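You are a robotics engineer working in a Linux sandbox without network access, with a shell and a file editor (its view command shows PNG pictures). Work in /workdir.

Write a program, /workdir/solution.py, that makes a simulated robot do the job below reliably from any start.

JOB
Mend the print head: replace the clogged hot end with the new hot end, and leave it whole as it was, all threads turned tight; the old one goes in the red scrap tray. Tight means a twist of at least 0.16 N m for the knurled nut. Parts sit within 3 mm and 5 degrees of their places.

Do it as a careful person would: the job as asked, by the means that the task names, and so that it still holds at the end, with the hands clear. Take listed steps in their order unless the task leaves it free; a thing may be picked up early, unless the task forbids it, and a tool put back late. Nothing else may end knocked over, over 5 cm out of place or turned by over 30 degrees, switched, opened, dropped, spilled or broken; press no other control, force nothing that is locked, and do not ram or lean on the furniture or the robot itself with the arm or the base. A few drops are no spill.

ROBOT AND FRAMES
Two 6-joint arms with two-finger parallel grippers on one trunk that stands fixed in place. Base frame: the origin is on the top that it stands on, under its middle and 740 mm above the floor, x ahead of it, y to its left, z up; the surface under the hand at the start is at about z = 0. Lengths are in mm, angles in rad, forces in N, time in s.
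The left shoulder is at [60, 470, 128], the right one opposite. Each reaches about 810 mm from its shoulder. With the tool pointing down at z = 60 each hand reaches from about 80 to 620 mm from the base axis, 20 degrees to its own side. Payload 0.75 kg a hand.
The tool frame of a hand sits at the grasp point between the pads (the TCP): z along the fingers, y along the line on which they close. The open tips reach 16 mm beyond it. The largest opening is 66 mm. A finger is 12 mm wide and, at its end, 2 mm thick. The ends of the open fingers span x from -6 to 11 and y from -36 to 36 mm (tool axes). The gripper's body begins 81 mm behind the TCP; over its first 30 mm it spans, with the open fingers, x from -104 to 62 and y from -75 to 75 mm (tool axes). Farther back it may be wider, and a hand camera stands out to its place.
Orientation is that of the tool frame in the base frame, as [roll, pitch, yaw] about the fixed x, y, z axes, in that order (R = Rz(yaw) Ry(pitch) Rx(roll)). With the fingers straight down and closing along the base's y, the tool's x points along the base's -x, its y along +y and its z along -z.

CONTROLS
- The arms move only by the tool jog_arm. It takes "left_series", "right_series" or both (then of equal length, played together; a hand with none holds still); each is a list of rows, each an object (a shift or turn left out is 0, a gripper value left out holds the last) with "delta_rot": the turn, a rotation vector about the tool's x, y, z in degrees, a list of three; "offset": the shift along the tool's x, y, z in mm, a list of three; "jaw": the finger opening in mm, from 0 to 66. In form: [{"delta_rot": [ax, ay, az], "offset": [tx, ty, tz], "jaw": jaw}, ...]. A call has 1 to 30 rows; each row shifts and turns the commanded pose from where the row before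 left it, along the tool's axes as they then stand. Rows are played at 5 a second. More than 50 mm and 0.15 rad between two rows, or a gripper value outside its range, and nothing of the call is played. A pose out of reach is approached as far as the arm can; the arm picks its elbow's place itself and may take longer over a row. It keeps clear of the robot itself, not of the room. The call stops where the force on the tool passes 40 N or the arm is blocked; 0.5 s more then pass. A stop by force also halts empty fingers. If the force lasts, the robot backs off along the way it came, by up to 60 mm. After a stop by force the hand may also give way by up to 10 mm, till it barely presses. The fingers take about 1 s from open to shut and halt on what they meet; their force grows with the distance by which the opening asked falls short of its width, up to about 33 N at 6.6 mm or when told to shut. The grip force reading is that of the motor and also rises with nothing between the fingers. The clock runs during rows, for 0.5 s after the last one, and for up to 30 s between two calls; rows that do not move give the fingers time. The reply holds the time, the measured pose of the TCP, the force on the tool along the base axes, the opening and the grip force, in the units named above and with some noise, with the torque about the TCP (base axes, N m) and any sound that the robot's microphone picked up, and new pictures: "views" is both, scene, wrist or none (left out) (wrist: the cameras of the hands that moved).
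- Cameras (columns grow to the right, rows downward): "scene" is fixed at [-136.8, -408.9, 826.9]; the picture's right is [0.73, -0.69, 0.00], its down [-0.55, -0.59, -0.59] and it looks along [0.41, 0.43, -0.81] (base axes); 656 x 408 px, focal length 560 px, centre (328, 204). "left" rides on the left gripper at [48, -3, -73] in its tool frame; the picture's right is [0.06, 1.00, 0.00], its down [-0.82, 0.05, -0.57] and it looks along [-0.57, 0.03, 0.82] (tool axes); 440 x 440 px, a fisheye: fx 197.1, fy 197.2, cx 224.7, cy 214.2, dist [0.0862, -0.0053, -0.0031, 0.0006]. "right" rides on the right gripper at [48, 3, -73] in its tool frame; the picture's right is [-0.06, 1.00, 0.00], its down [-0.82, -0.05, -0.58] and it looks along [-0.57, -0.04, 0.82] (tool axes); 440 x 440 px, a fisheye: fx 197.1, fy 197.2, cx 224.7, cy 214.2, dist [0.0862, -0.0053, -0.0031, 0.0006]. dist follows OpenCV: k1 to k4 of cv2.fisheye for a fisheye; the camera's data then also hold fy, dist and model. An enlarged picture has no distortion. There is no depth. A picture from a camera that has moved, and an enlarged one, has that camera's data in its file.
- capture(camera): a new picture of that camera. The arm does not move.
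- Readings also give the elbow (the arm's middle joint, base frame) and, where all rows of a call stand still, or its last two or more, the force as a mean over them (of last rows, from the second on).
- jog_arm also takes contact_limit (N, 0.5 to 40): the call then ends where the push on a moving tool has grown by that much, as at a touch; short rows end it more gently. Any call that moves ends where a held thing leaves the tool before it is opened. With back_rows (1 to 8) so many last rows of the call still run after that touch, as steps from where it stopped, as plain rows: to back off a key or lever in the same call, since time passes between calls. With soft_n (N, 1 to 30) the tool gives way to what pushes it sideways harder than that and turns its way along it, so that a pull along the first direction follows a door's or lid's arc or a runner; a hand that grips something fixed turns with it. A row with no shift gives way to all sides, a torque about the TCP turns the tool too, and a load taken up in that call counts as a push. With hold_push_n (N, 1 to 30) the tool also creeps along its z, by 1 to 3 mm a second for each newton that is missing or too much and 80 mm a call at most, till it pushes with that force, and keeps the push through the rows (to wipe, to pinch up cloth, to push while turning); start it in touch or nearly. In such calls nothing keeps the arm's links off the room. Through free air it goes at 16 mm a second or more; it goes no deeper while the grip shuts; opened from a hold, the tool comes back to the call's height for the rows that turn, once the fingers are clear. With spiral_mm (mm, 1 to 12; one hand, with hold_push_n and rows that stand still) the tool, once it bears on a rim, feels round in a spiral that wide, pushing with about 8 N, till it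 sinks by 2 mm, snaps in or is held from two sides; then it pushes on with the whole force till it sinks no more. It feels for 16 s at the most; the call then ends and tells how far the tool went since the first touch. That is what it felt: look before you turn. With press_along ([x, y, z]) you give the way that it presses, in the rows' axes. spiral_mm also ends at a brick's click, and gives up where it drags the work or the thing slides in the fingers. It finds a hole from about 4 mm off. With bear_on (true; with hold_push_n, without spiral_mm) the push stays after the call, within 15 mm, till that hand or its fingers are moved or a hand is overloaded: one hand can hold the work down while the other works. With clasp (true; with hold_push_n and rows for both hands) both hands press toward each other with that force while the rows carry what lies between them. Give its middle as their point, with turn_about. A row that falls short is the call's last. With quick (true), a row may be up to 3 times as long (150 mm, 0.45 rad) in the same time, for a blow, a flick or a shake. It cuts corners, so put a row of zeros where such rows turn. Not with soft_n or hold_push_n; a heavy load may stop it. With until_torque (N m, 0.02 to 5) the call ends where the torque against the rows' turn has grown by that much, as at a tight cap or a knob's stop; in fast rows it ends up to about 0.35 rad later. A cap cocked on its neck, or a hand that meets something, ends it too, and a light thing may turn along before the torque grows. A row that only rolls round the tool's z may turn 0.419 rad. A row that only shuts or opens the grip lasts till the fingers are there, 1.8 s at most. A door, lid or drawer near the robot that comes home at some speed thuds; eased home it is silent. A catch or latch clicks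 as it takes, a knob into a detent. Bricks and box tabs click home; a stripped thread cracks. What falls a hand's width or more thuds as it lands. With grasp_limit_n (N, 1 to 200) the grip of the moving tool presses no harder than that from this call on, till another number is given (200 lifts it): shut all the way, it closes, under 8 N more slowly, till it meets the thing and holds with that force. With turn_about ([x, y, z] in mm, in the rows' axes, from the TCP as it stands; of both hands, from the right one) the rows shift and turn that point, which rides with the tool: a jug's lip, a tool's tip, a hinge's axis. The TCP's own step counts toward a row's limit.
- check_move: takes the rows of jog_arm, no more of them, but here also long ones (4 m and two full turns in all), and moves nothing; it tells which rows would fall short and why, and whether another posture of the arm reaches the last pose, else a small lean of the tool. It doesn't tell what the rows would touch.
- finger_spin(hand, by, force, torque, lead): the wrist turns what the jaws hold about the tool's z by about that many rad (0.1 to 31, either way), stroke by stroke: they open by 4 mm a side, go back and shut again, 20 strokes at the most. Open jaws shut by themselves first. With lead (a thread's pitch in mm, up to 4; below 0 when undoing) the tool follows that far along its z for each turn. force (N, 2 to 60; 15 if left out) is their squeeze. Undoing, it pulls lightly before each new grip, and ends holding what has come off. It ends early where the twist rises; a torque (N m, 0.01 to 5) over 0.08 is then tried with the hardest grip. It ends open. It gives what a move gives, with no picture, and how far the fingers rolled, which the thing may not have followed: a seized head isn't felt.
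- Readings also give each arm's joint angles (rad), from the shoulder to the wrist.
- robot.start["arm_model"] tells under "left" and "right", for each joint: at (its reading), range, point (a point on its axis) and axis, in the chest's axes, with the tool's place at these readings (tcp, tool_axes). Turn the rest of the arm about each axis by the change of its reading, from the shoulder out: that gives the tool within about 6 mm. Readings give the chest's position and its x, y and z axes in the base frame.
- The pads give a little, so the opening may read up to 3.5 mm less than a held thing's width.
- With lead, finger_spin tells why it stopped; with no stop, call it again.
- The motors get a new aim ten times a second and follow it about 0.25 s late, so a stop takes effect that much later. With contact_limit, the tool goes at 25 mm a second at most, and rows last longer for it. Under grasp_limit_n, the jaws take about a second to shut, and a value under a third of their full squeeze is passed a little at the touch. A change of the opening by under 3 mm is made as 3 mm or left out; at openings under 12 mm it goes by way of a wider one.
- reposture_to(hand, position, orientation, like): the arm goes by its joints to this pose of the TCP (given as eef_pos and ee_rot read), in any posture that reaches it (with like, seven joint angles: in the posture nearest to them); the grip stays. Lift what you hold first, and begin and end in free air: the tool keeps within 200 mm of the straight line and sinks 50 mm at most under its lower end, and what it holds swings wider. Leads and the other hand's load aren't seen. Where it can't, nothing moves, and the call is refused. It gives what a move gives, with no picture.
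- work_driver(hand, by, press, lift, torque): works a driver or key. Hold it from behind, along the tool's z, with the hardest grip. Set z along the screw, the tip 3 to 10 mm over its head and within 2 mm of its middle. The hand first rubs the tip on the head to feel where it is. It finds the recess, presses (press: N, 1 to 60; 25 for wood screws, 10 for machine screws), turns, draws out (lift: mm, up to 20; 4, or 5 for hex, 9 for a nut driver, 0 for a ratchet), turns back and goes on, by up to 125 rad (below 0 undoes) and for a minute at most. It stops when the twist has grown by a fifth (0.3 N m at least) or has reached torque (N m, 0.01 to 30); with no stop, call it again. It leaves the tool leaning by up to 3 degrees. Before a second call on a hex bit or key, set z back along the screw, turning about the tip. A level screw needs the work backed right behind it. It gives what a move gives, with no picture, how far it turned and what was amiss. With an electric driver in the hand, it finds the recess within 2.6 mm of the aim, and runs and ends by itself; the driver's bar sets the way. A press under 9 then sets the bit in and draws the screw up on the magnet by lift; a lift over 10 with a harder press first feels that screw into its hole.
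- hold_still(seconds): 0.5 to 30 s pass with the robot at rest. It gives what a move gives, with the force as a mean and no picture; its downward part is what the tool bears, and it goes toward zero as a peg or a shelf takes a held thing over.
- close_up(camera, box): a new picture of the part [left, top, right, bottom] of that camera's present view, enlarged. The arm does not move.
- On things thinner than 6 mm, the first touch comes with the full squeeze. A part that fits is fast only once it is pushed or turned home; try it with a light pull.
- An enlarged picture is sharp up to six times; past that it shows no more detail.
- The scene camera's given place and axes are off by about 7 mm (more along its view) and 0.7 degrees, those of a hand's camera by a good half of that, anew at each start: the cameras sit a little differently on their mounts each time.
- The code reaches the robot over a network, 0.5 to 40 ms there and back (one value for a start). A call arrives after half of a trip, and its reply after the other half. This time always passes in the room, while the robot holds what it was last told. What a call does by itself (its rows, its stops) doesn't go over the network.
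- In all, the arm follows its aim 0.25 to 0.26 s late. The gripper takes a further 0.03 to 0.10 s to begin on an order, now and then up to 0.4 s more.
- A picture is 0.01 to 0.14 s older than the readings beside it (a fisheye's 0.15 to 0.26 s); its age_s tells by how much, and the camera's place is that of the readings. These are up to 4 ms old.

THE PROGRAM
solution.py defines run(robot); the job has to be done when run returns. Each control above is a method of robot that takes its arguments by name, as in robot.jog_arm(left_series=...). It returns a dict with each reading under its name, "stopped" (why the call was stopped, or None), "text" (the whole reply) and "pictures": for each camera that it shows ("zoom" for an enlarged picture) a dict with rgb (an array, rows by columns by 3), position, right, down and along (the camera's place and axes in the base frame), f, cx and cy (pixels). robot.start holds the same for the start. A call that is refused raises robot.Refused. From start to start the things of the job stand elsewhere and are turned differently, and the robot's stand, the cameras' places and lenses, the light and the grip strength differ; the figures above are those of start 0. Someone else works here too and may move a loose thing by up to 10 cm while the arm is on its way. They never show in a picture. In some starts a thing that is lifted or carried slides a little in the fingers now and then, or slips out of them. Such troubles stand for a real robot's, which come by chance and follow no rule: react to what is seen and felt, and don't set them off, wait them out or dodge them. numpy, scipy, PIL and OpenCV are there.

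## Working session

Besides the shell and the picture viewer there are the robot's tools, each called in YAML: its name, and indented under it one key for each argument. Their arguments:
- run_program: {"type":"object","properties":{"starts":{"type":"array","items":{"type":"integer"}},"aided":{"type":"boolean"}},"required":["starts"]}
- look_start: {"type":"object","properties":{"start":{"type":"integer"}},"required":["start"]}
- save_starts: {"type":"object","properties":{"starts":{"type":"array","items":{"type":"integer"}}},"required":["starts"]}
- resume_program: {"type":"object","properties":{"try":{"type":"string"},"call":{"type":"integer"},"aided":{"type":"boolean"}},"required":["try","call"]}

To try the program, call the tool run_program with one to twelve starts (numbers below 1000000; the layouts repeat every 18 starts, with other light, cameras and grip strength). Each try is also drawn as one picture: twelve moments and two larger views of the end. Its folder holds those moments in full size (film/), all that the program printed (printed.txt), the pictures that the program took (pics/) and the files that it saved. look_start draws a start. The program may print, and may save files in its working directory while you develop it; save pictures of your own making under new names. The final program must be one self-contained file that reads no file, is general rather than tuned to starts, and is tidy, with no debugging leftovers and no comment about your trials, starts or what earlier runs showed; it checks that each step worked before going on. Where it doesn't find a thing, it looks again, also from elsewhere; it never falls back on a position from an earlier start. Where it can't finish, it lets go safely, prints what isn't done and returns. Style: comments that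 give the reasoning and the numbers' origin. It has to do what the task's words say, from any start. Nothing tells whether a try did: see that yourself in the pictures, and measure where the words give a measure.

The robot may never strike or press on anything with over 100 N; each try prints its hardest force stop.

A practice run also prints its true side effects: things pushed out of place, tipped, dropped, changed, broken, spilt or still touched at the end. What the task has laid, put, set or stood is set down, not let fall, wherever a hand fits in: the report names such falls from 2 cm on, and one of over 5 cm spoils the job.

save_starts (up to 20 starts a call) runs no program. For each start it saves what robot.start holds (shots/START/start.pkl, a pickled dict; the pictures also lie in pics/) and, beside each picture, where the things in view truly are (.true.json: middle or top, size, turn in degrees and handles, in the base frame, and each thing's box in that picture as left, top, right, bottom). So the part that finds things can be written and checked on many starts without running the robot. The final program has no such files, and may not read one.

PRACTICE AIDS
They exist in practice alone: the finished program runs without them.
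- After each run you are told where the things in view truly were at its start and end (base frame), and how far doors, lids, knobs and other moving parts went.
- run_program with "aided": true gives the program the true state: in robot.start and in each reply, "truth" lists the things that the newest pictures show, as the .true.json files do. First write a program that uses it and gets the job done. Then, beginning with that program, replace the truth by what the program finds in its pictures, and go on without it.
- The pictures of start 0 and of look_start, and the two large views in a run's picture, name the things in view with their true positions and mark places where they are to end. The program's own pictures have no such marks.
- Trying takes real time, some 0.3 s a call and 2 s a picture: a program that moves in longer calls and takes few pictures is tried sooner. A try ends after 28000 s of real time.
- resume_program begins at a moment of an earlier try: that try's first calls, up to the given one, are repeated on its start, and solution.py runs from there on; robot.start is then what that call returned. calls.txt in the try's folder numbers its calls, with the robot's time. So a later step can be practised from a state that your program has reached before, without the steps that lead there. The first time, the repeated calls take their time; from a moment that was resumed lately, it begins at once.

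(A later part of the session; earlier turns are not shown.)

```bash
cd /workdir && cat src/g_bench.py src/f_parts.py
```

```text
# ---------------------------------------------------------------------------
# The bench: what stands where, and how it is found.
# ---------------------------------------------------------------------------


def levelled(place):
    """The same place and heading, flat on the table."""
    return shift(*place[:2, 3]) @ turn("z", heading(place[:3, 0]))


def corners(solids, place):
    return apply(place, np.vstack([s.corners for s in solids]))


def head_guesses(view, camera):
    """Places for the print head: two orange patches as far apart as its nuts.
    Each pair comes twice, since the rail may be on either side."""
    scale = (1 - 121 / camera[2, 3]) ** 2
    nuts = [view.on_level(camera, pixel, 121) for pixel, area in view.patches(camera, "orange") if 250 < area * scale < 1400]
    return [shift(*(a + b)[:2] / 2) @ turn("z", heading(a - b) - 90) for a in nuts for b in nuts
            if abs(np.linalg.norm(a - b) - 56) < 9 and np.linalg.norm(a[:2]) < 550]


def bare_table(view, camera):
    """The pixels that show bare table: wide, smooth areas of about the colour
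    of the widest. Shadows have soft edges and so belong to it; paper is a third
    brighter and is cut off by its own edge."""
    soft = cv2.GaussianBlur(view.tones, (0, 0), 1.0)
    edges = np.sqrt(sum(np.sum(np.gradient(soft * [3, 1, 1], axis=k) ** 2, 2) for k in (0, 1)))
    pixels = np.stack(np.meshgrid(*map(np.arange, view.size)), -1)
    near = view.holds(pixels, 3) & (np.linalg.norm(view.on_level(camera, pixels, 0) - (220, 0, 0), axis=2) < 520)
    grey = near & (np.linalg.norm(soft[..., 1:], axis=2) < 0.4) & (view.smooth.min(2) > 40)
    if not grey.any():
        return grey
    smooth = grey & (edges < max(0.03, 3.5 * np.percentile(edges[grey], 30)))
    labels, count = ndimage.label(ndimage.binary_opening(smooth, np.ones((3, 3))))
    if not count:
        return smooth
    numbers = np.arange(1, count + 1)
    sizes = ndimage.sum(smooth, labels, numbers)
    tones = np.stack([ndimage.median(soft[..., k], labels, numbers) for k in range(3)], 1)
    off = tones - tones[np.argmax(sizes)]
    alike = (off[:, 0] > -0.2) & (off[:, 0] < 0.08) & (np.linalg.norm(off[:, 1:], axis=1) < 0.09)
    return ndimage.binary_dilation(np.r_[False, alike & (sizes > 400)][labels], iterations=2)


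class Bench:
    """The print head, the loose parts, the leaflet and a map of the table."""

    CELL, CORNER = 4.0, np.array([-40.0, -480.0])
    UNSEEN, FREE, TAKEN = 0, 1, 2
    # What else lies on the table (the parts of another kit) is about this high.
    CLUTTER = 35.0

    def __init__(self):
        self.head, self.leaflet, self.kept = None, [], []
        self.nuts = [Nut("knurled nut", NUT, {"orange": 120}) for _ in range(2)]
        self.extruder = Extruder("extruder", EXTRUDER, {"teal": 150, "black": 700})
        self.old = HotEnd("clogged hot end", CLOGGED, {"black": 350}, shows=0.75)
        self.new = HotEnd("new hot end", HOT_END, {"blue": 60})
        self.tray = Thing("scrap tray", TRAY, {"red": 3000})
        self.things = self.nuts + [self.extruder, self.tray, self.old, self.new]
        self.map = np.zeros((150, 225), int)
        self.cells = np.stack(np.meshgrid(*map(np.arange, self.map.shape), [0], indexing="ij"), -1)[:, :, 0] * self.CELL
        self.cells[..., :2] += self.CORNER
        # How far each cell is from clutter: now, and as it was at the outset.
        self.to_clutter = self.to_kit = np.full(self.map.shape, 99.0)

    def seat(self, thing):
        """Where a part sits in the whole print head."""
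        if thing in self.nuts:
            return self.head @ shift(0, STUD * (2 * self.nuts.index(thing) - 1), DECK + 33)
        return self.head @ shift(z=DECK)

    def height(self, thing, place):
        """How high over its seat a part is at a place; None unless it is in its
        guide, within 2 mm and 3 degrees. Only the extruder has a front."""
        if place is not None and thing is not self.tray:
            off = inv(self.seat(thing)) @ place
            if (np.hypot(*off[:2, 3]) < 2 and -3 < off[2, 3] < thing.FREE + 3 and angle_between(off[:3, 2], Z) < 3
                    and (thing.ROUND or abs(heading(off[:3, 0])) < 3)):
                return off[2, 3]

    def guided(self, thing):
        return self.height(thing, thing.place) is not None

    def seated(self, thing):
        return self.guided(thing) and self.height(thing, thing.place) < 2

    def bodies(self, without=()):
        """Solids and place of all that stands still."""
        fixed = [(TRUNK, np.eye(4))] + self.leaflet
        if self.head is not None and "head" not in without:
            fixed += [(FRAME, self.head), (STAND, self.head)]
        return fixed + [(t.solids, t.place) for t in self.things if t.place is not None and t not in without]

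    def seen_by(self, arm, without=()):
        """The same in an arm's camera, with the hand and what it holds."""
        bodies = [(solids, inv(arm.camera) @ place) for solids, place in self.bodies(without)] + [arm.in_the_way()]
        if arm.held and arm.held not in without:
            bodies.append((arm.held.solids, inv(arm.eye) @ arm.held.grip))
        return bodies

    def on_map(self, values, points):
        index = np.round((points[..., :2] - self.CORNER) / self.CELL).astype(int)
        return values[tuple(np.moveaxis(np.clip(index, 0, np.array(self.map.shape) - 1), -1, 0))]

    def chart(self, arm, view):
        """Enters in the map what a picture shows of the table."""
        points = apply(inv(arm.camera), self.cells)
        pixels = view.pixels(points)
        bare = view.read(bare_table(view, arm.camera).astype(np.float32), pixels) > 0.5
        stuff, _ = first_hit(self.seen_by(arm), unit(points.reshape(-1, 3)))
        # Known things and the hand hide the table, give or take three cells.
        hidden = ndimage.binary_dilation((stuff != "table").reshape(self.map.shape), iterations=3)
        # Rays over 50 degrees from upright would draw small things out too far.
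        steep = np.linalg.norm(self.cells[..., :2] - arm.camera[:2, 3], axis=2) < 1.2 * arm.camera[2, 3]
        shown = view.holds(pixels, 8) & steep
        self.map[shown & ~hidden & ~bare] = self.TAKEN
        self.map[shown & bare & (stuff == "table").reshape(self.map.shape)] = self.FREE
        self.tidy()

    def tidy(self):
        """Strikes from the map all specks, and the patches that lie wholly within
        28 mm of known things: those are their own shadows and fringes."""
        patches, _ = ndimage.label(ndimage.binary_opening(self.map == self.TAKEN, np.ones((2, 2))))
        apart = distance(self.cells[patches > 0] + 10 * Z, self.bodies()) > 28
        taken = np.isin(patches, patches[patches > 0][apart])
        self.map[(self.map == self.TAKEN) & ~taken] = self.UNSEEN
        self.to_clutter = np.minimum(ndimage.distance_transform_edt(~taken) * self.CELL, 99.0)

    def put(self, thing, place):
        """Notes a thing's place; clutter that the map had there was the thing."""
        thing.place = thing.last_place = place
        level = self.cells[self.map == self.TAKEN] + apply(place, thing.middle)[2] * Z
        self.map[self.map == self.TAKEN] = np.where(distance(level, [(thing.solids, place)]) < 12, self.UNSEEN, self.TAKEN)
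        self.tidy()

    def find_leaflet(self):
        """The leaflet, an A3 sheet, stands behind the head and leans away from it.
        Its foot is the longest line with free table before it and none behind."""
        depths, along = np.arange(50, 420, 2.0), np.arange(-600, 600, self.CELL)
        lines = np.stack(np.meshgrid(depths, along, [0], indexing="ij"), -1)[:, :, 0]
        most = 25
        for degrees in range(-36, 37):
            frame = self.head @ turn("z", degrees)
            state = self.on_map(self.map, apply(frame, lines))
            free, taken = state == self.FREE, state == self.TAKEN
            # 4 and 8 mm before a line, and 4 and 24 mm behind it.
            foot = np.sum(free[:-16] & free[2:-14] & taken[6:-10] & taken[16:], 1)
            row = np.argmax(ndimage.gaussian_filter1d(foot.astype(float), 1)) + 4
            if foot[row - 4] > most:
                most, covered = foot[row - 4], (1.0 * taken - free)[row + 4:row + 14].mean(0)
                # The map has every edge two pixels, here 6 mm, too far out.
                place = frame @ shift(depths[row] + 6)
        if most > 25:
            # Where an end of it is hidden, all places that fit as well are kept clear.
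            score = np.convolve(covered, np.ones(int(SHEET / self.CELL)), "same")
            middles = along[score > score.max() - 2]
            ends = middles.min() - SHEET / 2, middles.max() + SHEET / 2
            self.leaflet = [([Solid("label", *[[(x, y, z) for x, z in LEAFLET] for y in ends], traced=False)], place)]
            self.map[distance(self.cells, self.leaflet) < 10] = self.UNSEEN
            self.tidy()

    def off_trunk(self, points):
        return distance(points, [(TRUNK, np.eye(4))]).min()

    def room(self, points, without=()):
        """The least distance of some points from all that is on the table; the
        tray's floor counts as table."""
        clutter = np.maximum(self.on_map(self.to_clutter, points), points[:, 2] - self.CLUTTER)
        bodies = [(solids[1:] if solids is self.tray.solids else solids, place) for solids, place in self.bodies(without)]
        return min(distance(points, bodies).min(), clutter.min())

    def free_spots(self, radius):
        """Places on the table, seen to be bare, for a thing of some radius: the
        roomiest first and, of like ones, those near the print head. The strip
        along the table's edge is left out; the lane beside the head, where a hand
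        comes in level, and the ground round the new hot end come last."""
        cells = self.cells[::3, ::3].reshape(-1, 3)
        seen = ndimage.distance_transform_edt(self.map == self.FREE)[::3, ::3].ravel() * self.CELL
        room = np.minimum(seen + 10, distance(cells + 5 * Z, self.bodies() + self.kept)) - radius
        x, y, _ = apply(inv(self.head), cells).T
        score = np.minimum(room, 35) - 0.05 * np.hypot(x, y) - 25 * (x > -75 - radius)
        if self.new.place is not None:
            score += np.minimum(distance(cells + 14 * Z, [(HOT_END, self.new.place)]) - radius, 55)
        good = (room > 14) & (cells[:, 0] > 45 + radius) & (np.hypot(x, y) < 340) & (cells[:, 0] < 430)
        return [shift(*cell) for cell in cells[good][np.argsort(-score[good])]]

    # -- looking

    def sight_head(self, arm, view=None):
        """Teaches an arm where it is from a picture of the print head."""
        seen, _, doubt = arm.expect(self.head)
        parts = [self.extruder] if self.seated(self.extruder) else []
        solids = FRAME + (placed(EXTRUDER, inv(self.head) @ self.extruder.place) if parts else [])
        view = view or arm.close_up(corners(solids, seen))
        reach = 2.5 * np.linalg.norm(doubt[:3]) * view.focal[0] / np.linalg.norm(seen[:3, 3])
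        found = fit(view, solids, seen, 2 * doubt + spread(1, 0.3), self.seen_by(arm, parts + ["head"]),
                    search=min(3 * round(reach / 3), 60) if reach > 9 else 0)
        if found.share < 0.55 or found.count < 40:
            return False
        arm.learn(self.head, found)
        return True

    def seen_in_guide(self, arm, thing):
        """Whether an enlarged picture shows a part in its guide; if so, that is
        noted. One camera tells its height to about 2.5 mm."""
        seat = self.seat(thing)
        heights = [inv(arm.camera) @ seat @ shift(z=height) for height in np.arange(0, min(thing.FREE, 40) + 1, 5)]
        view = arm.close_up(corners(thing.solids, heights[0]), margin=30)
        others = self.seen_by(arm, [thing])
        found = max((fit(view, thing.solids, seen, spread((0.5, 0.5, 3), 0.3), others, reaches=(8, 5, 3, 3)) for seen in heights),
                    key=lambda f: f.merit)
        off = (inv(seat) @ arm.camera @ found.place)[:3, 3]
        if found.share < 0.6 or np.hypot(*off[:2]) > 2 or off[2] < -3:
            return False
        thing.place = thing.last_place = seat @ shift(z=off[2] * (off[2] > 2.5))
        return True

    def measure(self, arm, thing, place):
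        """Fits a thing that is near place in an enlarged picture, and in a second
        one if it was far off the first one's middle. It lies flat, unless a
        leaning pose fits clearly better."""
        others = self.seen_by(arm, [thing])
        for _ in range(2):
            view = arm.close_up(corners(thing.solids, inv(arm.camera) @ place), margin=14)
            fits = [(weight, refine(view, thing.solids, inv(arm.camera) @ guess, thing.doubt(guess, tilt), others))
                    for tilt, (weight, guess) in {thing.LEAN: (0.88, place), 0.5: (1.0, thing.flat(place))}.items()]
            found = max(fits, key=lambda pair: pair[0] * pair[1].merit)[1]
            found.place, before = arm.camera @ found.place, place
            place = found.place
            if found.share < 0.4 or np.linalg.norm(gap(before, place)[:3]) < 8:
                break
        return found

    def supported(self, thing, place):
        """Whether a thing at a place would neither float nor sink in, give or take 8 mm."""
        points, bodies = apply(place, thing.points), self.bodies([thing])
        return (-8 < points[:, 2].min() and min(points[:, 2].min(), distance(points, bodies).min()) < 8
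                and distance(apply(place, thing.middle), bodies) > 0)

    def confirm(self, arm, thing, place, share=0.55):
        """Whether a thing is seen at about a place; if so, that is noted."""
        found = self.measure(arm, thing, place)
        if found.share < share * thing.shows or found.count < 30 or not self.supported(thing, found.place):
            return False
        self.put(thing, found.place)
        return True

    def leads(self, camera, view, thing, others):
        """Up to six patches of a thing's colours, the nearest to its last place
        first, as pixel and material. The other kit's parts are passed over."""
        near, found = (self.head if thing.last_place is None else thing.last_place)[:3, 3], []
        for stuff, least in thing.marks.items():
            for pixel, area in view.patches(camera, stuff, others):
                point = view.on_level(camera, pixel, 12)
                if (area > least and point[0] > -90 and np.linalg.norm(point) < 600 and self.on_map(self.to_kit, point) > 0
                        and distance(point, self.leaflet) > -5):
                    found.append((np.linalg.norm(point - near), pixel, stuff))
        return [lead[1:] for lead in sorted(found, key=lambda lead: lead[0])[:6]]

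    def guesses(self, camera, view, thing, pixel, stuff):
        """For each rest, on each top that a pixel's ray may end on (the table, the
        tray's floor, the plate, the deck, the extruder): the poses, 15 degrees
        apart, that put a thing's material there."""
        mark, bodies = np.mean([s.middle for s in thing.solids if s.stuff == stuff], 0), self.bodies([thing])
        for level in (0, 4, 12, DECK, DECK + 33):
            point = view.on_level(camera, pixel, level + 12)
            if level and not (distance(point - 14 * Z, bodies) < 3 and distance(point - 6 * Z, bodies) > 0):
                continue
            for _, rest in thing.RESTS:
                azimuths = [0] if thing.ROUND and abs(rest[2, 2]) > 0.9 else range(0, 360, 15)
                places = [thing.lying(shift(z=level), azimuth, rest) for azimuth in azimuths]
                yield [shift(*view.on_level(camera, pixel, apply(p, mark)[2]) - apply(p, mark)) @ p for p in places]

    def spot(self, arm, view, thing):
        """Searches a whole picture for a thing, however it lies, and notes its place
        if it is there. An enlarged picture decides among the likeliest poses."""
        camera, others, groups = arm.camera, self.seen_by(arm, [thing]), []

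        def fitted(picture, seen, search=0):
            return fit(picture, thing.solids, seen, thing.doubt(camera @ seen, thing.LEAN), others, search, (8, 5, 3, 3))

        for lead in self.leads(camera, view, thing, others):
            fits = [fitted(view, start.place) for places in self.guesses(camera, view, thing, *lead)
                    for start in best((slide(view, thing.solids, inv(camera) @ p, others, 0.4 * thing.radius) for p in places), 2)]
            groups.append(best((f for f in fits if f.share > 0.45 * thing.shows and self.supported(thing, camera @ f.place)), 6))
        for fits in sorted(filter(None, groups), key=lambda fits: -fits[0].worth)[:3]:
            zoom = arm.close_up(corners(thing.solids, fits[0].place), margin=14)
            found = best(fitted(zoom, f.place, 18) for f in fits)[0]
            if self.confirm(arm, thing, camera @ found.place, 0.65):
                return True
        return False

# ---------------------------------------------------------------------------
# The loose parts: how they can lie, and how they can be gripped.
# ---------------------------------------------------------------------------

# The middle of the pads, in the tool frame.
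PAD = np.array([3.0, 0.0, 9.0])


def slant(tool):
    """How many degrees a tool points away from straight down."""
    return angle_between(tool[:3, 2], -Z)


class Grasp:
    """A tool pose in a thing's frame, the thing's width there, the opening for
    the way in, and how much room (mm) it is worth to use a better one."""

    def __init__(self, tool, width, opening, cost=0.0):
        self.tool, self.width, self.opening, self.cost = tool, width, opening, cost

    def cost_at(self, place):
        """A slanting hand has less reach and needs more room: 40 degrees cost 4 mm."""
        return self.cost + slant(place @ self.tool) ** 2 / 400


def pinches(frames, width, cost=0.0, back=0.0, pitches=range(0, 360, 10)):
    """Grasps that close along the y of some frames, with the pads' middle back mm
    short of them: turned about that line, with the camera on either side, and
    opened by 8 mm a side or, where there is less room, by 4.5."""
    return [Grasp(frame @ turn("y", pitch) @ turn("z", flip) @ shift(*-PAD) @ shift(z=-back), width, opening, cost + extra)
            for frame in frames for pitch in pitches for flip in (0, 180)
            for opening, extra in {round(width + 9): 2, min(66, round(width + 16)): 0}.items()]


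class Thing:
    """A loose part. Its place is None while it is held or lost; grip is its pose
    in the tool frame while it is held, and width the opening that holds it."""

    # The turns in which it lies still, each with the count of quarter turns
    # that it is from the right way up.
    RESTS = [(0, np.eye(4))]
    # Whether it is round about its z; how far (mm) a guess of its height may be
    # off, and how far (degrees) one of its tilt, where it leans on something.
    ROUND, RISE, LEAN = False, 2.5, 5

    def __init__(self, name, solids, marks, shows=1.0):
        """marks: the materials by which it is found, with their least areas (mm2);
        shows: the share of its outline that stands out from its own shadow."""
        self.name, self.solids, self.marks, self.shows = name, solids, marks, shows
        self.points = sprinkle(solids, 8)
        self.middle = (self.points.min(0) + self.points.max(0)) / 2
        self.radius = np.linalg.norm(self.points - self.middle, axis=1).max()
        self.place = self.last_place = self.grip = None
        self.width = 0.0

    def lying(self, spot, azimuth, rest):
        """Its pose in a rest, with its middle over a spot."""
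        turned = turn("z", azimuth) @ rest
        return spot @ shift(*-apply(turned, self.middle)[:2], -apply(turned, self.points)[:, 2].min()) @ turned

    def ground(self, place):
        """The height of the table or the tray's floor, as the thing's own place tells it."""
        lowest = apply(place, self.points)[:, 2].min()
        return lowest if lowest < 8 else 0.0

    def rest_at(self, place):
        return max(self.RESTS, key=lambda pair: pair[1][2, :3] @ place[2, :3])

    def flat(self, place):
        """A pose turned about its middle into the nearest rest."""
        up, middle = place[:3, :3] @ self.rest_at(place)[1][2, :3], shift(*self.middle)
        swing = unit(np.cross(up, Z) + 1e-9) * np.radians(angle_between(up, Z))
        return moved(place @ middle, np.r_[0, 0, 0, swing]) @ inv(middle)

    def doubt(self, place, tilt):
        """How far a guess may be off, in the part's own axes."""
        upright = np.abs(place[2, :3])
        turns = tilt + (6 - tilt) * upright
        return spread(4 + (self.RISE - 4) * upright, np.r_[turns[:2], 0.1] if self.ROUND else turns)

    def squared(self, grip):
        """A round thing's frame is turned so that the tool points along its x,
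        which is down when it lies on its side."""
        return grip @ turn("z", heading(grip[2, :3])) if self.ROUND else grip

    def grip_for(self, grasp):
        """The grip that a grasp would give; for None, the present one."""
        return self.squared(inv(grasp.tool)) if grasp else self.grip

    def grasps(self):
        """All grasps at which the shut fingers meet the thing where they are meant to."""
        jaws = functools.lru_cache(None)(lambda width: fingers(width + 2) + PALM)
        return [g for g in self.pinches() if distance(self.points, [(jaws(g.width), g.tool)]).min() > -0.5]

    @functools.lru_cache(None)
    def laying(self, quarters):
        """The grasps from which it can be laid so many quarter turns from the right way up."""
        found = []
        for place in (self.lying(np.eye(4), 0, rest) for count, rest in self.RESTS if count == quarters):
            for g in self.grasps:
                tool = place @ inv(self.grip_for(g))
                if slant(tool) < 55 and over_table(tool, round(g.width + 14)) > 3.5:
                    found.append(Grasp(g.tool, g.width, g.opening, g.cost + slant(tool) ** 2 / 400))
        return found


class Nut(Thing):
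    RESTS = [(0, np.eye(4)), (1, turn("y", 90)), (2, turn("y", 180))]
    # It is too small for its distance and tilt to be seen well, and seldom leans.
    ROUND, RISE, LEAN = True, 1.0, 0.5
    # The height over its seat from which it is free of its guide.
    FREE = THREAD + 2
    # It is held on the roll axis, with the finger tips just over the lower edge
    # of its knurl: they then pass over the tube coupler on the extruder.
    TO_SEAT = [Grasp(shift(z=21.5) @ turn("z", way) @ DOWN, 24, 38) for way in range(0, 360, 30)]
    started = False

    def pinches(self):
        # The second kind keeps the tips off the table when it lies upside down.
        return [grasp for height, back, cost in ((10, 3, 0), (7.5, 6, 1))
                for grasp in pinches([shift(z=height) @ turn("z", way) for way in range(0, 360, 30)], 24, cost, back,
                                     range(0, 181, 10))]


class Extruder(Thing):
    RESTS = [(0, np.eye(4)), (1, turn("x", 90)), (1, turn("x", -90)), (2, turn("x", 180)), (2, turn("y", 90)), (2, turn("y", -90))]
    FREE = STUD_TOP - DECK
    # It is too long for the jaws; across motor and wheel it is balanced. The
    # second grasp leaves the last joint near its end at the print head.
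    TO_SEAT = [Grasp(shift(7, 0, 34) @ turn("z", way) @ DOWN @ shift(-3.5), 55.5, 66, cost) for way, cost in ((90, 0), (-90, 1))]
    FROM_SEAT = TO_SEAT[0]

    def pinches(self):
        """Across motor and wheel, across an end, or between top and bottom beside the coupler."""
        return (pinches([shift(7, 0, 20) @ turn("z", 90)], 55.5, 0, 4)
                + pinches([shift(0, y, 18) @ turn("z", 90) for y in (27, -27)], 38, 4)
                + pinches([shift(0, y, 16.5) @ turn("x", 90) for y in (21, -21)], 33, 2))


def neck_grasp(way, opening, cost=0.0):
    """From the side, 16 degrees toward the nozzle and with the camera on that
    side: the hand is then nearly upright over a lying hot end, and its camera
    clears the table when the hot end stands in the carriage."""
    return Grasp(shift(z=12.3) @ turn("z", way) @ turn("y", 106) @ shift(*-PAD), 15.5, opening, cost)


class HotEnd(Thing):
    # It lies on the rims of its flange and its last fin.
    RESTS = [(0, turn("y", 84.2))]
    ROUND, FREE = True, 59.0
    TO_SEAT = [neck_grasp(way, opening, abs(way) / 15 + (34 - opening) / 4) for way in (0, 15, -15) for opening in (34, 25)]
    FROM_SEAT = neck_grasp(90, 30)

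    def pinches(self):
        """Round the middle of the fins, their lower end, the sock or the neck."""
        return [grasp for along, width, cost, back in ((-14, 21.5, 0, 0), (-23, 21.5, 1, 0), (-43, 14.5, 4, 1.5), (12.3, 15.5, 3, 0))
                for grasp in pinches([shift(z=along) @ turn("z", way) for way in range(-39, 40, 13)], width, cost, back,
                                     range(50, 131, 8))]
```

```bash
cd /workdir && cat src/e_arm.py src/d_kin.py devlib.py
```

```text
# ---------------------------------------------------------------------------
# One arm with its camera. Its readings are some millimetres and degrees off,
# so every picture of the print head (which is screwed down) teaches a filter
# where the tool truly is. All poses handed to an arm are true ones.
# ---------------------------------------------------------------------------


class Trouble(Exception):
    """A step did not work."""


class Bumped(Trouble):
    """A move through what should be free air was stopped."""


class Unreachable(Trouble):
    """An arm can't get to a pose, or not without touching something."""


class Moved(Trouble):
    """A thing is no longer where it was."""


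class Dropped(Trouble):
    """The held thing has left the fingers."""


class Arm:
    # Half the band in which friction holds each joint still, and how far
    # gravity pulls it off its aim (rad), from slow sweeps of the joints.
    FRICTION = np.array([4, 9, 8, 1.5, 1.5, 4]) * 1e-3
    SAG = np.array([0, 11, 11, 0, 0, 0]) * 1e-3
    # The filter's state: six joint offsets (rad), six joint bendings under the
    # hand's weight, the arm's base (shift, turn), the camera's turn on its
    # mount, and a rest (shift, turn) that holds only near the present posture.
    DOUBT = np.r_[np.radians([2, 1.5, 1.5, 2, 2, 2]), np.radians([0.01, 0.6, 0.6, 1, 1, 0.01]),
                  spread((8, 8, 2), (0.2, 0.2, 1)), np.radians([0.5] * 3), spread(0.8, 0.2)]

    def __init__(self, robot, side):
        self.robot, self.side = robot, side
        self.chain = Chain(robot.start, side)
        self.unlearn()
        self.sag, self.way, self.travel = self.SAG.copy(), np.zeros(6), 0.0
        self.q = self.held = None
        self.note(robot.start)
        self.aim = self.chain.tool(self.q - self.SAG)
        self.lens = View(robot.start["pictures"][side])
        self.mount, self.calibrated = inv(self.reading) @ self.lens.told, False

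    def unlearn(self):
        self.state, self.cover = np.zeros(len(self.DOUBT)), np.diag(self.DOUBT ** 2)

    def note(self, reply):
        """Takes in the readings. The pose is read more finely than the joints."""
        self.reply = reply
        self.reading = pose(Rotation.from_euler("xyz", reply[self.side + "_ee_rot"]).as_matrix(),
                            reply[self.side + "_eef_pos"])
        q = np.array(reply[self.side + "_joint angles"])[Chain.READ] * self.chain.sign
        slopes = self.chain.jacobian(q) * np.array([1, 1, 1, 300, 300, 300])[:, None]
        miss = gap(self.chain.tool(q), self.reading) * [1, 1, 1, 300, 300, 300]
        q = q + np.linalg.solve(slopes.T @ slopes + 300 ** 2 * 0.1 * np.eye(6), slopes.T @ miss)
        if self.q is not None:
            self.travel += np.abs(q - self.q)[:5].max()
        self.q = q
        self.opening = reply[self.side + "_gripper_width"]
        self.force, self.torque = np.array(reply[self.side + "_force"]), np.array(reply[self.side + "_wrist_torque"])
        return reply

    def true_at(self, q, state=None):
        state = self.state if state is None else state
        weight_at = apply(self.chain.tool(q), (-15, 0, -110))
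        lever = [f[:3, a] @ np.cross(weight_at - f[:3, 3], -Z) / 400
                 for f, a in zip(self.chain.frames(q), Chain.AXES)]
        tool = self.chain.tool(q + state[:6] + state[6:12] * lever)
        return moved(twist(state[12:18]) @ tool, state[21:27])

    @property
    def tool(self):
        return self.true_at(self.q)

    def camera_at(self, state):
        return self.true_at(self.q, state) @ self.mount @ twist(np.r_[0, 0, 0, state[18:21]])

    @property
    def camera(self):
        return self.camera_at(self.state)

    @property
    def eye(self):
        """The camera's pose in the tool frame."""
        return inv(self.tool) @ self.camera

    def joints_for(self, target, near):
        """The readings at which the tool truly stands at target."""
        q, asked = near, target
        for _ in range(3):
            asked = moved(asked, gap(self.true_at(q), target)) if q is not near else moved(
                target, gap(self.true_at(q), self.chain.tool(q)))
            q = self.chain.nearest(asked, q)
            if q is None:
                raise Unreachable("a pose is out of the %s arm's reach" % self.side)
        return q

    def expect(self, place):
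        """Where a thing at place should show in the camera, how that depends
        on the filter's state, and how sure it is (in the thing's axes)."""
        fade = np.exp(-self.travel / 0.3)
        keep = np.r_[np.ones(21), np.full(6, fade)]
        self.state, self.travel = self.state * keep, 0.0
        self.cover = self.cover * np.outer(keep, keep) + np.diag((1 - keep ** 2) * self.DOUBT ** 2)
        seen = inv(self.camera) @ place
        slopes = np.stack([untwist(inv(seen) @ inv(self.camera_at(self.state + 1e-4 * e)) @ place) / 1e-4
                           for e in np.eye(len(self.state))], 1)
        return seen, slopes, np.sqrt(np.diag(slopes @ self.cover @ slopes.T))

    def learn(self, place, found):
        """A Kalman step from the fit of a thing that is known to be at place."""
        noise = np.linalg.inv(found.known + 1e-6 * np.eye(6)) + np.diag(spread(0.05, 0.05) ** 2)
        seen, slopes, _ = self.expect(place)
        # The play in the gears may have shifted since the last picture.
        self.cover[21:, 21:] += np.diag(spread(0.3, 0.05) ** 2)
        gain = self.cover @ slopes.T @ np.linalg.inv(slopes @ self.cover @ slopes.T + noise)
        before = self.state
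        for _ in range(3):
            miss = untwist(inv(inv(self.camera) @ place) @ found.place)
            self.state = before + gain @ (miss + slopes @ (self.state - before))
        self.cover -= gain @ slopes @ self.cover

    # -- pictures

    def picture(self):
        return View(self.robot.capture(camera=self.side)["pictures"][self.side])

    def close_up(self, points, margin=8):
        """An enlarged picture around points that are given in the camera's
        frame. It has no distortion, so it is kept within 55 degrees (200 pixels)
        of the lens's axis, where things are not drawn out too much."""
        whole = self.lens
        pixels = whole.pixels(points)
        low = np.clip(pixels.min(0) - margin, whole.centre - 190, whole.centre + 110)
        high = np.clip(pixels.max(0) + margin, low + 70, whole.centre + 190)
        box = [float(v) for v in (*low, *high)]
        return View(self.robot.close_up(camera=self.side, box=box)["pictures"]["zoom"])

    def in_the_way(self):
        """The hand as a body that hides things from its own camera."""
        return fingers(self.opening) + PALM, inv(self.eye)

    def calibrate(self):
        """Finds the camera's place on its mount from the outline of the finger
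        tips, which are darker than anything behind them."""
        picture = self.robot.close_up(camera=self.side, box=[125, 110, 325, 310])["pictures"]["zoom"]
        view = View({**picture, "rgb": np.repeat(picture["rgb"].max(2, keepdims=True), 3, 2)})
        tips = fingers(self.opening, "black", -14)
        found = max((fit(view, tips, shift(z=depth) @ inv(self.mount), spread(4, 0.4), search=48)
                     for depth in (-8, -4, 0, 4, 8)), key=lambda f: f.share)
        if found.share > 0.8:
            self.mount, self.calibrated = inv(found.place), True
            self.unlearn()

    # -- moves

    def play(self, aims, jaw=None, rest=0, **options):
        """Sends aims (poses as the arm reads them) as rows of jog_arm. Returns
        whether a stop that the options ask for came; any other is raised."""
        aims = list(aims) + [aims[-1]] * rest
        for first in range(0, len(aims), 30):
            way = [self.aim] + aims[first:first + 30]
            steps = [untwist(inv(a) @ b) for a, b in zip(way, way[1:])]
            rows = [{"offset": s[:3].round(4).tolist(), "delta_rot": np.degrees(s[3:]).round(5).tolist()} for s in steps]
            if jaw is not None:
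                rows[0]["jaw"] = float(np.clip(jaw, 0, 66))
            try:
                stopped = self.note(self.robot.jog_arm(**{self.side + "_series": rows}, **options))["stopped"]
            except self.robot.Refused as refusal:
                raise Unreachable(str(refusal))
            self.aim = way[-1]
            if stopped:
                # After a stop the robot aims at where the tool is read or, after
                # a touch, at the nearest place on the line of the rows.
                line = [a @ twist(part * s) for a, s in zip(way, steps) for part in np.linspace(0, 1, 21)]
                nearest = min(line, key=lambda aim: np.linalg.norm(aim[:3, 3] - self.reading[:3, 3]))
                self.aim, self.way = nearest if "row's line" in stopped else self.reading, np.zeros(6)
            self.feel_load()
            if stopped:
                if "as was asked" in stopped or "amount asked" in stopped:
                    return True
                raise Bumped(stopped)
        return False

    def feel_load(self):
        """Fingers that have shut 4 mm beyond a thing's width have lost it."""
        thing = self.held
        if thing and self.opening < thing.width - 4:
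            thing.last_place, self.held = self.tool @ thing.grip, None
            raise Dropped("the %s slipped out of the fingers" % thing.name)

    def line(self, q, target, speed):
        """Postures, a row apart, on the straight line from posture q to target."""
        start, postures = self.true_at(q), []
        whole = gap(start, target)
        count = int(np.ceil(max(1e-3, np.linalg.norm(whole[:3]) * 5 / speed, np.linalg.norm(whole[3:]) / 0.11)))
        for k in range(1, count + 1):
            q = self.joints_for(moved(start, whole * k / count), q)
            postures.append(q)
        return postures

    def arc(self, q, goal, speed):
        """Postures, a row apart, with all joints turning evenly from q to goal."""
        rates = np.array([self.chain.jacobian(p) @ (goal - q) for p in np.linspace(q, goal, 7)])
        count = np.ceil(max(1e-3, np.linalg.norm(rates[:, :3], axis=1).max() * 5 / speed,
                            np.linalg.norm(rates[:, 3:], axis=1).max() / 0.11))
        return list(np.linspace(q, goal, int(count) + 1)[1:])

    def follow(self, postures, jaw=None, rest=0, **options):
        """Each joint is aimed ahead by its friction and against its sag, so
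        that the tool keeps to the way. What is left over corrects the sag."""
        begun, aims = self.q, []
        for before, q in zip([begun] + postures, postures):
            self.way = np.where(np.abs(q - before) > 0.0007, np.sign(q - before), self.way)
            aims.append(self.chain.tool(q + self.way * self.FRICTION - self.sag))
        if self.play(aims, jaw, rest, **options):
            return False
        left = self.q - postures[-1]
        if rest:
            self.sag += np.clip(left, -0.006, 0.006) * np.where(np.abs(postures[-1] - begun) > 0.004, 0.7, 0)
        return True

    def go(self, target, speed=60, jaw=None, rest=1, **options):
        """A straight move at speed mm/s; false if a touch ended it."""
        return self.follow(self.line(self.q, target, speed), jaw, rest, **options)

    def press(self, target):
        """A slow move that may end on something. The arm is soft, some 1.5 N for
        each mm that it stays behind; what is left over here is not its sag."""
        sag = self.sag.copy()
        self.go(target, speed=25, rest=2)
        self.sag = sag

    def settle(self, target, point=(0, 0, 0), across=0.7, along=1.5, tries=6):
        """Nudges the joints until a point that rides with the tool is within
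        across and along (mm, level and upright) of where target puts it."""
        for attempt in range(tries + 1):
            miss = apply(target, point) - apply(self.tool, point)
            tilt = np.degrees(np.linalg.norm(gap(self.tool, target)[3:]))
            done = np.hypot(*miss[:2]) < across and abs(miss[2]) < along and tilt < 1.0
            if done or attempt == tries:
                return done
            # The wrist has little friction, so the last millimetre or two are
            # left to it: half a degree of tilt does no harm.
            whole = self.joints_for(target, self.q) - self.q
            slopes = self.chain.jacobian(self.q)
            slopes[:3] += np.cross(slopes[3:].T, target[:3, :3] @ np.array(point, float)).T
            weight = np.r_[1 / across, 1 / across, 1 / along, [1 / np.radians(0.7)] * 3]
            stiff = np.where(np.sign(whole) == self.way, 60, 30000 * self.FRICTION)
            heavy = slopes * weight[:, None]
            # Each move scatters by 0.5 mm, so only three quarters of a miss are made up.
            step = 0.75 * np.linalg.solve(heavy.T @ heavy + np.diag(stiff ** 2.0), heavy.T @ heavy @ whole)
            way = np.where(np.abs(step) > 0.0008, np.sign(step), self.way)
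            aim = self.chain.nearest(self.aim, self.q) + step + 0.7 * (way - self.way) * self.FRICTION
            self.way = way
            self.play([self.chain.tool(aim)], rest=1)

    def relax(self):
        """Takes back half of the lead against friction; a joint that keeps it
        all creeps on by some millimetres while the hand rolls."""
        self.play([self.chain.tool(self.chain.nearest(self.aim, self.q) - 0.5 * self.way * self.FRICTION)])
        self.way = 0.5 * self.way

    def roll(self, to, step=23, rest=1, **options):
        """Turns the last joint alone to an angle; 23 degrees is about the most for a row."""
        degrees = to - np.degrees(self.chain.nearest(self.aim, self.q)[5])
        count = int(np.ceil(abs(degrees) / step + 1e-6))
        aims = [self.aim @ turn("z", degrees * (k + 1) / count) for k in range(count)]
        return self.play(aims, rest=rest, **options)

    def jaws(self, opening):
        self.play([self.aim], opening, rest=2)
        return self.opening

# ---------------------------------------------------------------------------
# The arm's kinematics. Joints are counted waist, shoulder, elbow, forearm
# roll, wrist pitch, tool roll, in radians; the left arm reads its three
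# turning joints with the opposite sign.
# ---------------------------------------------------------------------------

DOWN = turn("y", 180)
X, Y, Z = np.eye(3)


def hinge(axis, angle):
    i, j = (axis + 1) % 3, (axis + 2) % 3
    t = np.eye(4)
    t[i, i] = t[j, j] = np.cos(angle)
    t[j, i] = np.sin(angle)
    t[i, j] = -t[j, i]
    return t


class Chain:
    """Six joints with a wrist whose three axes meet, sized from the arm model."""

    AXES = (2, 1, 1, 0, 1, 0)
    READ = [0, 1, 3, 4, 5, 6]

    def __init__(self, start, side):
        model = start["arm_model"][side]
        points = np.array(model["point"]) + start["chest position"]
        self.sign = np.array([-1, 1, 1, -1, 1, -1]) if side == "left" else np.ones(6)
        self.limits = np.array(model["range"])[self.READ]
        self.shoulder = points[1]
        upper = points[3] - points[1]
        self.upper, self.fore = np.linalg.norm(upper), np.linalg.norm(points[5] - points[3])
        self.hand = np.linalg.norm(np.array(model["tcp"]) - model["point"][5])
        self.lean = np.arccos(upper[2] / self.upper) * np.sign(upper[:2] @ (points[5] - points[1])[:2]) - model["at"][1]
        self.links = [shift(*self.shoulder), np.eye(4),
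                      shift(self.upper * np.sin(self.lean), 0, self.upper * np.cos(self.lean)) @ turn("y", -90),
                      np.eye(4), shift(self.fore), np.eye(4), shift(self.hand) @ turn("y", 90)]

    def frames(self, q):
        """The frame behind each joint, and last the tool's."""
        t, out = np.eye(4), []
        for link, axis, angle in zip(self.links, self.AXES, q):
            t = t @ link @ hinge(axis, angle)
            out.append(t)
        return out + [t @ self.links[6]]

    def tool(self, q):
        return self.frames(q)[6]

    def jacobian(self, q):
        frames = self.frames(q)
        axes = np.array([f[:3, a] for f, a in zip(frames, self.AXES)])
        levers = frames[6][:3, 3] - np.array([f[:3, 3] for f in frames[:6]])
        return np.hstack([np.cross(axes, levers), axes]).T

    def postures(self, tool, margin=0.0):
        """The joint angles, elbow up, that give this tool pose: none, one or two."""
        wrist = apply(tool, (0, 0, -self.hand)) - self.shoulder
        span = np.linalg.norm(wrist)
        if not 100 < span < self.upper + self.fore - 1 - 100 * margin:
            return []
        at_shoulder = np.arccos((self.upper ** 2 + span ** 2 - self.fore ** 2) / (2 * self.upper * span))
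        at_wrist = np.arccos((self.fore ** 2 + span ** 2 - self.upper ** 2) / (2 * self.fore * span))
        slope = np.arccos(wrist[2] / span)
        shoulder = slope - at_shoulder - self.lean
        arm = [np.arctan2(wrist[1], wrist[0]), shoulder, slope + at_wrist - shoulder]
        r = (inv(self.frames(arm + [0, 0, 0])[5]) @ tool @ turn("y", -90))[:3, :3]
        found = [np.array(arm + [np.arctan2(s * r[1, 0], -s * r[2, 0]), s * np.arccos(np.clip(r[0, 0], -1, 1)),
                                 np.arctan2(s * r[0, 1], s * r[0, 2])]) for s in (1, -1)]
        return [q for q in found if np.all((q > self.limits[:, 0] + margin) & (q < self.limits[:, 1] - margin))]

    def nearest(self, tool, near, margin=0.0):
        return min(self.postures(tool, margin), key=lambda q: np.abs(q - near).sum(), default=None)


import pickle,io,time
np.set_printoptions(precision=2,suppress=True,linewidth=200)
def log(*a):
    with open('log.txt','a') as f: print(*a,file=f)
def deg6(v): return np.r_[v[:3],np.degrees(v[3:])]
def extra(r): return [l[:300] for l in r['text'].split('\n') if not l.startswith(('left','right','chest','time'))]
TRUTHS=[]
class Spy:
    def __init__(s,r): s.r=r; s.n=0; s.start=r.start; s.Refused=r.Refused; s.truth={}; s.t=0; s.eat(r.start)
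    def eat(s,x):
        s.t=x.get('time',s.t)
        if x.get('truth'): s.last=x['truth']
        for t in x.get('truth') or []:
            o=s.truth.get(t['name']); s.truth[t['name']]=t
            if o and t['name'] in ('new hot end','red scrap tray','print head leaflet') and o['centre'][2]<20+200*('leaf' in t['name']) and t['centre'][2]<20+200*('leaf' in t['name']) and np.abs(np.subtract(o['centre'],t['centre'])).max()>3: log('   MOVED',s.n,t['name'],o['centre'],o['yaw'],t['centre'],t['yaw'])
        if x.get('truth'): TRUTHS.append((s.n,x['truth']))
    def __getattr__(s,k):
        def f(**a):
            x=getattr(s.r,k)(**a); s.n+=1; s.eat(x)
            if x.get('stopped'): log('   STOP',s.n,x['stopped'][:300],x.get('right_force'),x.get('right_wrist_torque'))
            e=[l for l in extra(x) if l.startswith(('sound','heard','microphone'))]
            if e: log('   SOUND',s.n,e)
            return x
        return f
_print=print
def print(*a,**k):
    if 'file' in k: return _print(*a,**k)
    _print(*a); log('PRINT',SPY[0].n,*a)
SPY=[None]; VERB=[0]
class _P(pickle.Pickler):
    def persistent_id(s,o):
        if isinstance(o,Spy): return 'robot'
        if isinstance(o,type) and globals().get(o.__name__) is o and o.__module__==Arm.__module__: return o.__name__
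class _U(pickle.Unpickler):
    def persistent_load(s,n): return SPY[0] if n=='robot' else globals()[n]
def save(o,name):
    with open(name,'wb') as f: _P(f).dump(o)
def restore(path): return _U(open(path,'rb')).load()
def checkpoint(job,name):
    save((job,SPY[0].n),'ck_%s.pkl'%name); log('== %s call %d t %.0f'%(name,SPY[0].n,SPY[0].t))
FITS=[]
_fit=fit
def fit(view,solids,guess,doubt,others=(),search=0,reaches=(12,8,5,3,3),start=None):
    f=_fit(view,solids,guess,doubt,others,search,reaches,start)
    if not hasattr(view,'lite'): view.lite={k:v for k,v in view.__dict__.items() if k not in ('smooth','tones')}
    if start is None: FITS.append((SPY[0].n if SPY[0] else 0,view.lite,solids,guess,doubt,others,search,f.place.copy(),f.share,f.count))
    return f
def dump():
    save(TRUTHS,'truths.pkl'); save(FITS,'fits.pkl')
def trace(cls,name,fn):
    o=getattr(cls,name)
    def f(s,*a,**k):
        pre=fn(s,a,k,None,True); r=o(s,*a,**k); m=fn(s,a,k,(pre,r),False)
        if m: log('  %d'%SPY[0].n,m)
        return r
    setattr(cls,name,f)
def _sight(s,a,k,x,pre):
    if pre: return a[0].tool
    return 'sight %s %.2f n%d %s'%(x[1],FITS[-1][-2],FITS[-1][-1],deg6(gap(x[0],a[0].tool)).round(1))
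trace(Bench,'sight_head',_sight)
def _meas(s,a,k,x,pre):
    if not pre: return 'measure %s %.2f n%d %s'%(a[1].name,x[1].share,x[1].count,deg6(gap(a[2],x[1].place)).round(1))
trace(Bench,'measure',_meas)
def _grip(s,a,k,x,pre):
    if pre: return a[0].held.grip
    return 'grip %s n%d %s'%(' '.join('%.2f'%f[-2] for f in FITS[-5:]),FITS[-1][-1],deg6(gap(x[0],a[0].held.grip)).round(1))
trace(Hands,'check_grip',_grip)
def _go(s,a,k,x,pre):
    if not pre and np.linalg.norm(gap(a[0],s.tool)[:3])>7 and k.get('speed')!=25: return 'BIG miss %s F %s q %s way %s sag %s %s'%(deg6(gap(a[0],s.tool)).round(1),s.force,s.q,s.way,(s.sag*1e3).round(),extra(s.reply))
    if not pre and ('contact_limit' in k or VERB[0]): return 'touch-go %s miss %s F %s'%(x[1],deg6(gap(a[0],s.tool)).round(1),s.force)
trace(Arm,'go',_go)
def _settle(s,a,k,x,pre):
    if pre: return SPY[0].n
    if not x[1] or VERB[0]: return 'settle %s %d %s'%(x[1],SPY[0].n-x[0],(apply(s.tool,a[1])-apply(a[0],a[1])).round(1))
trace(Arm,'settle',_settle)
def _take(s,a,k,x,pre):
    if not pre: return 'take %s %s w%.1f cost %.1f at %s'%(a[0].side,a[1].name,a[0].opening,a[2].cost,a[1].last_place[:3,3].round())
trace(Hands,'take',_take)
def _rel(s,a,k,x,pre):
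    if pre: return a[0].held
    return 'release %s at %s'%(x[0].name,x[0].place[:3,3].round(1))
trace(Hands,'release',_rel)
JOB=[None]
def begin(path=None):
    if path is None: JOB[0]=Job(SPY[0])
    else: JOB[0],SPY[0].n=restore('/workdir/runs/'+path+'.pkl')
    return JOB[0]
def run(robot):
    SPY[0]=robot=Spy(robot)
    try: run2(robot)
    except Exception as e:
        import traceback; log(traceback.format_exc()[-900:]); print('CRASH',repr(e)); checkpoint(JOB[0],'crash')
    finally: dump()
# drop injection: DROP['thing']=rows after which the jaws open once
DROP={}
_play=Arm.play
def _dropping(s,aims,jaw=None,rest=0,**k):
    aims=list(aims); t=s.held
    if t is not None and t in DROP and 'until_torque' not in k:
        if DROP[t]<len(aims):
            n=DROP.pop(t)
            if n: _play(s,aims[:n],jaw)
            log('   INJECT',SPY[0].n,t.name,(s.tool@t.grip)[:3,3].round())
            _play(s,aims[n:n+2],min(66,t.width+7),2); _play(s,[s.aim],0,2); return False
        DROP[t]-=len(aims)
    return _play(s,aims,jaw,rest,**k)
Arm.play=_dropping
```

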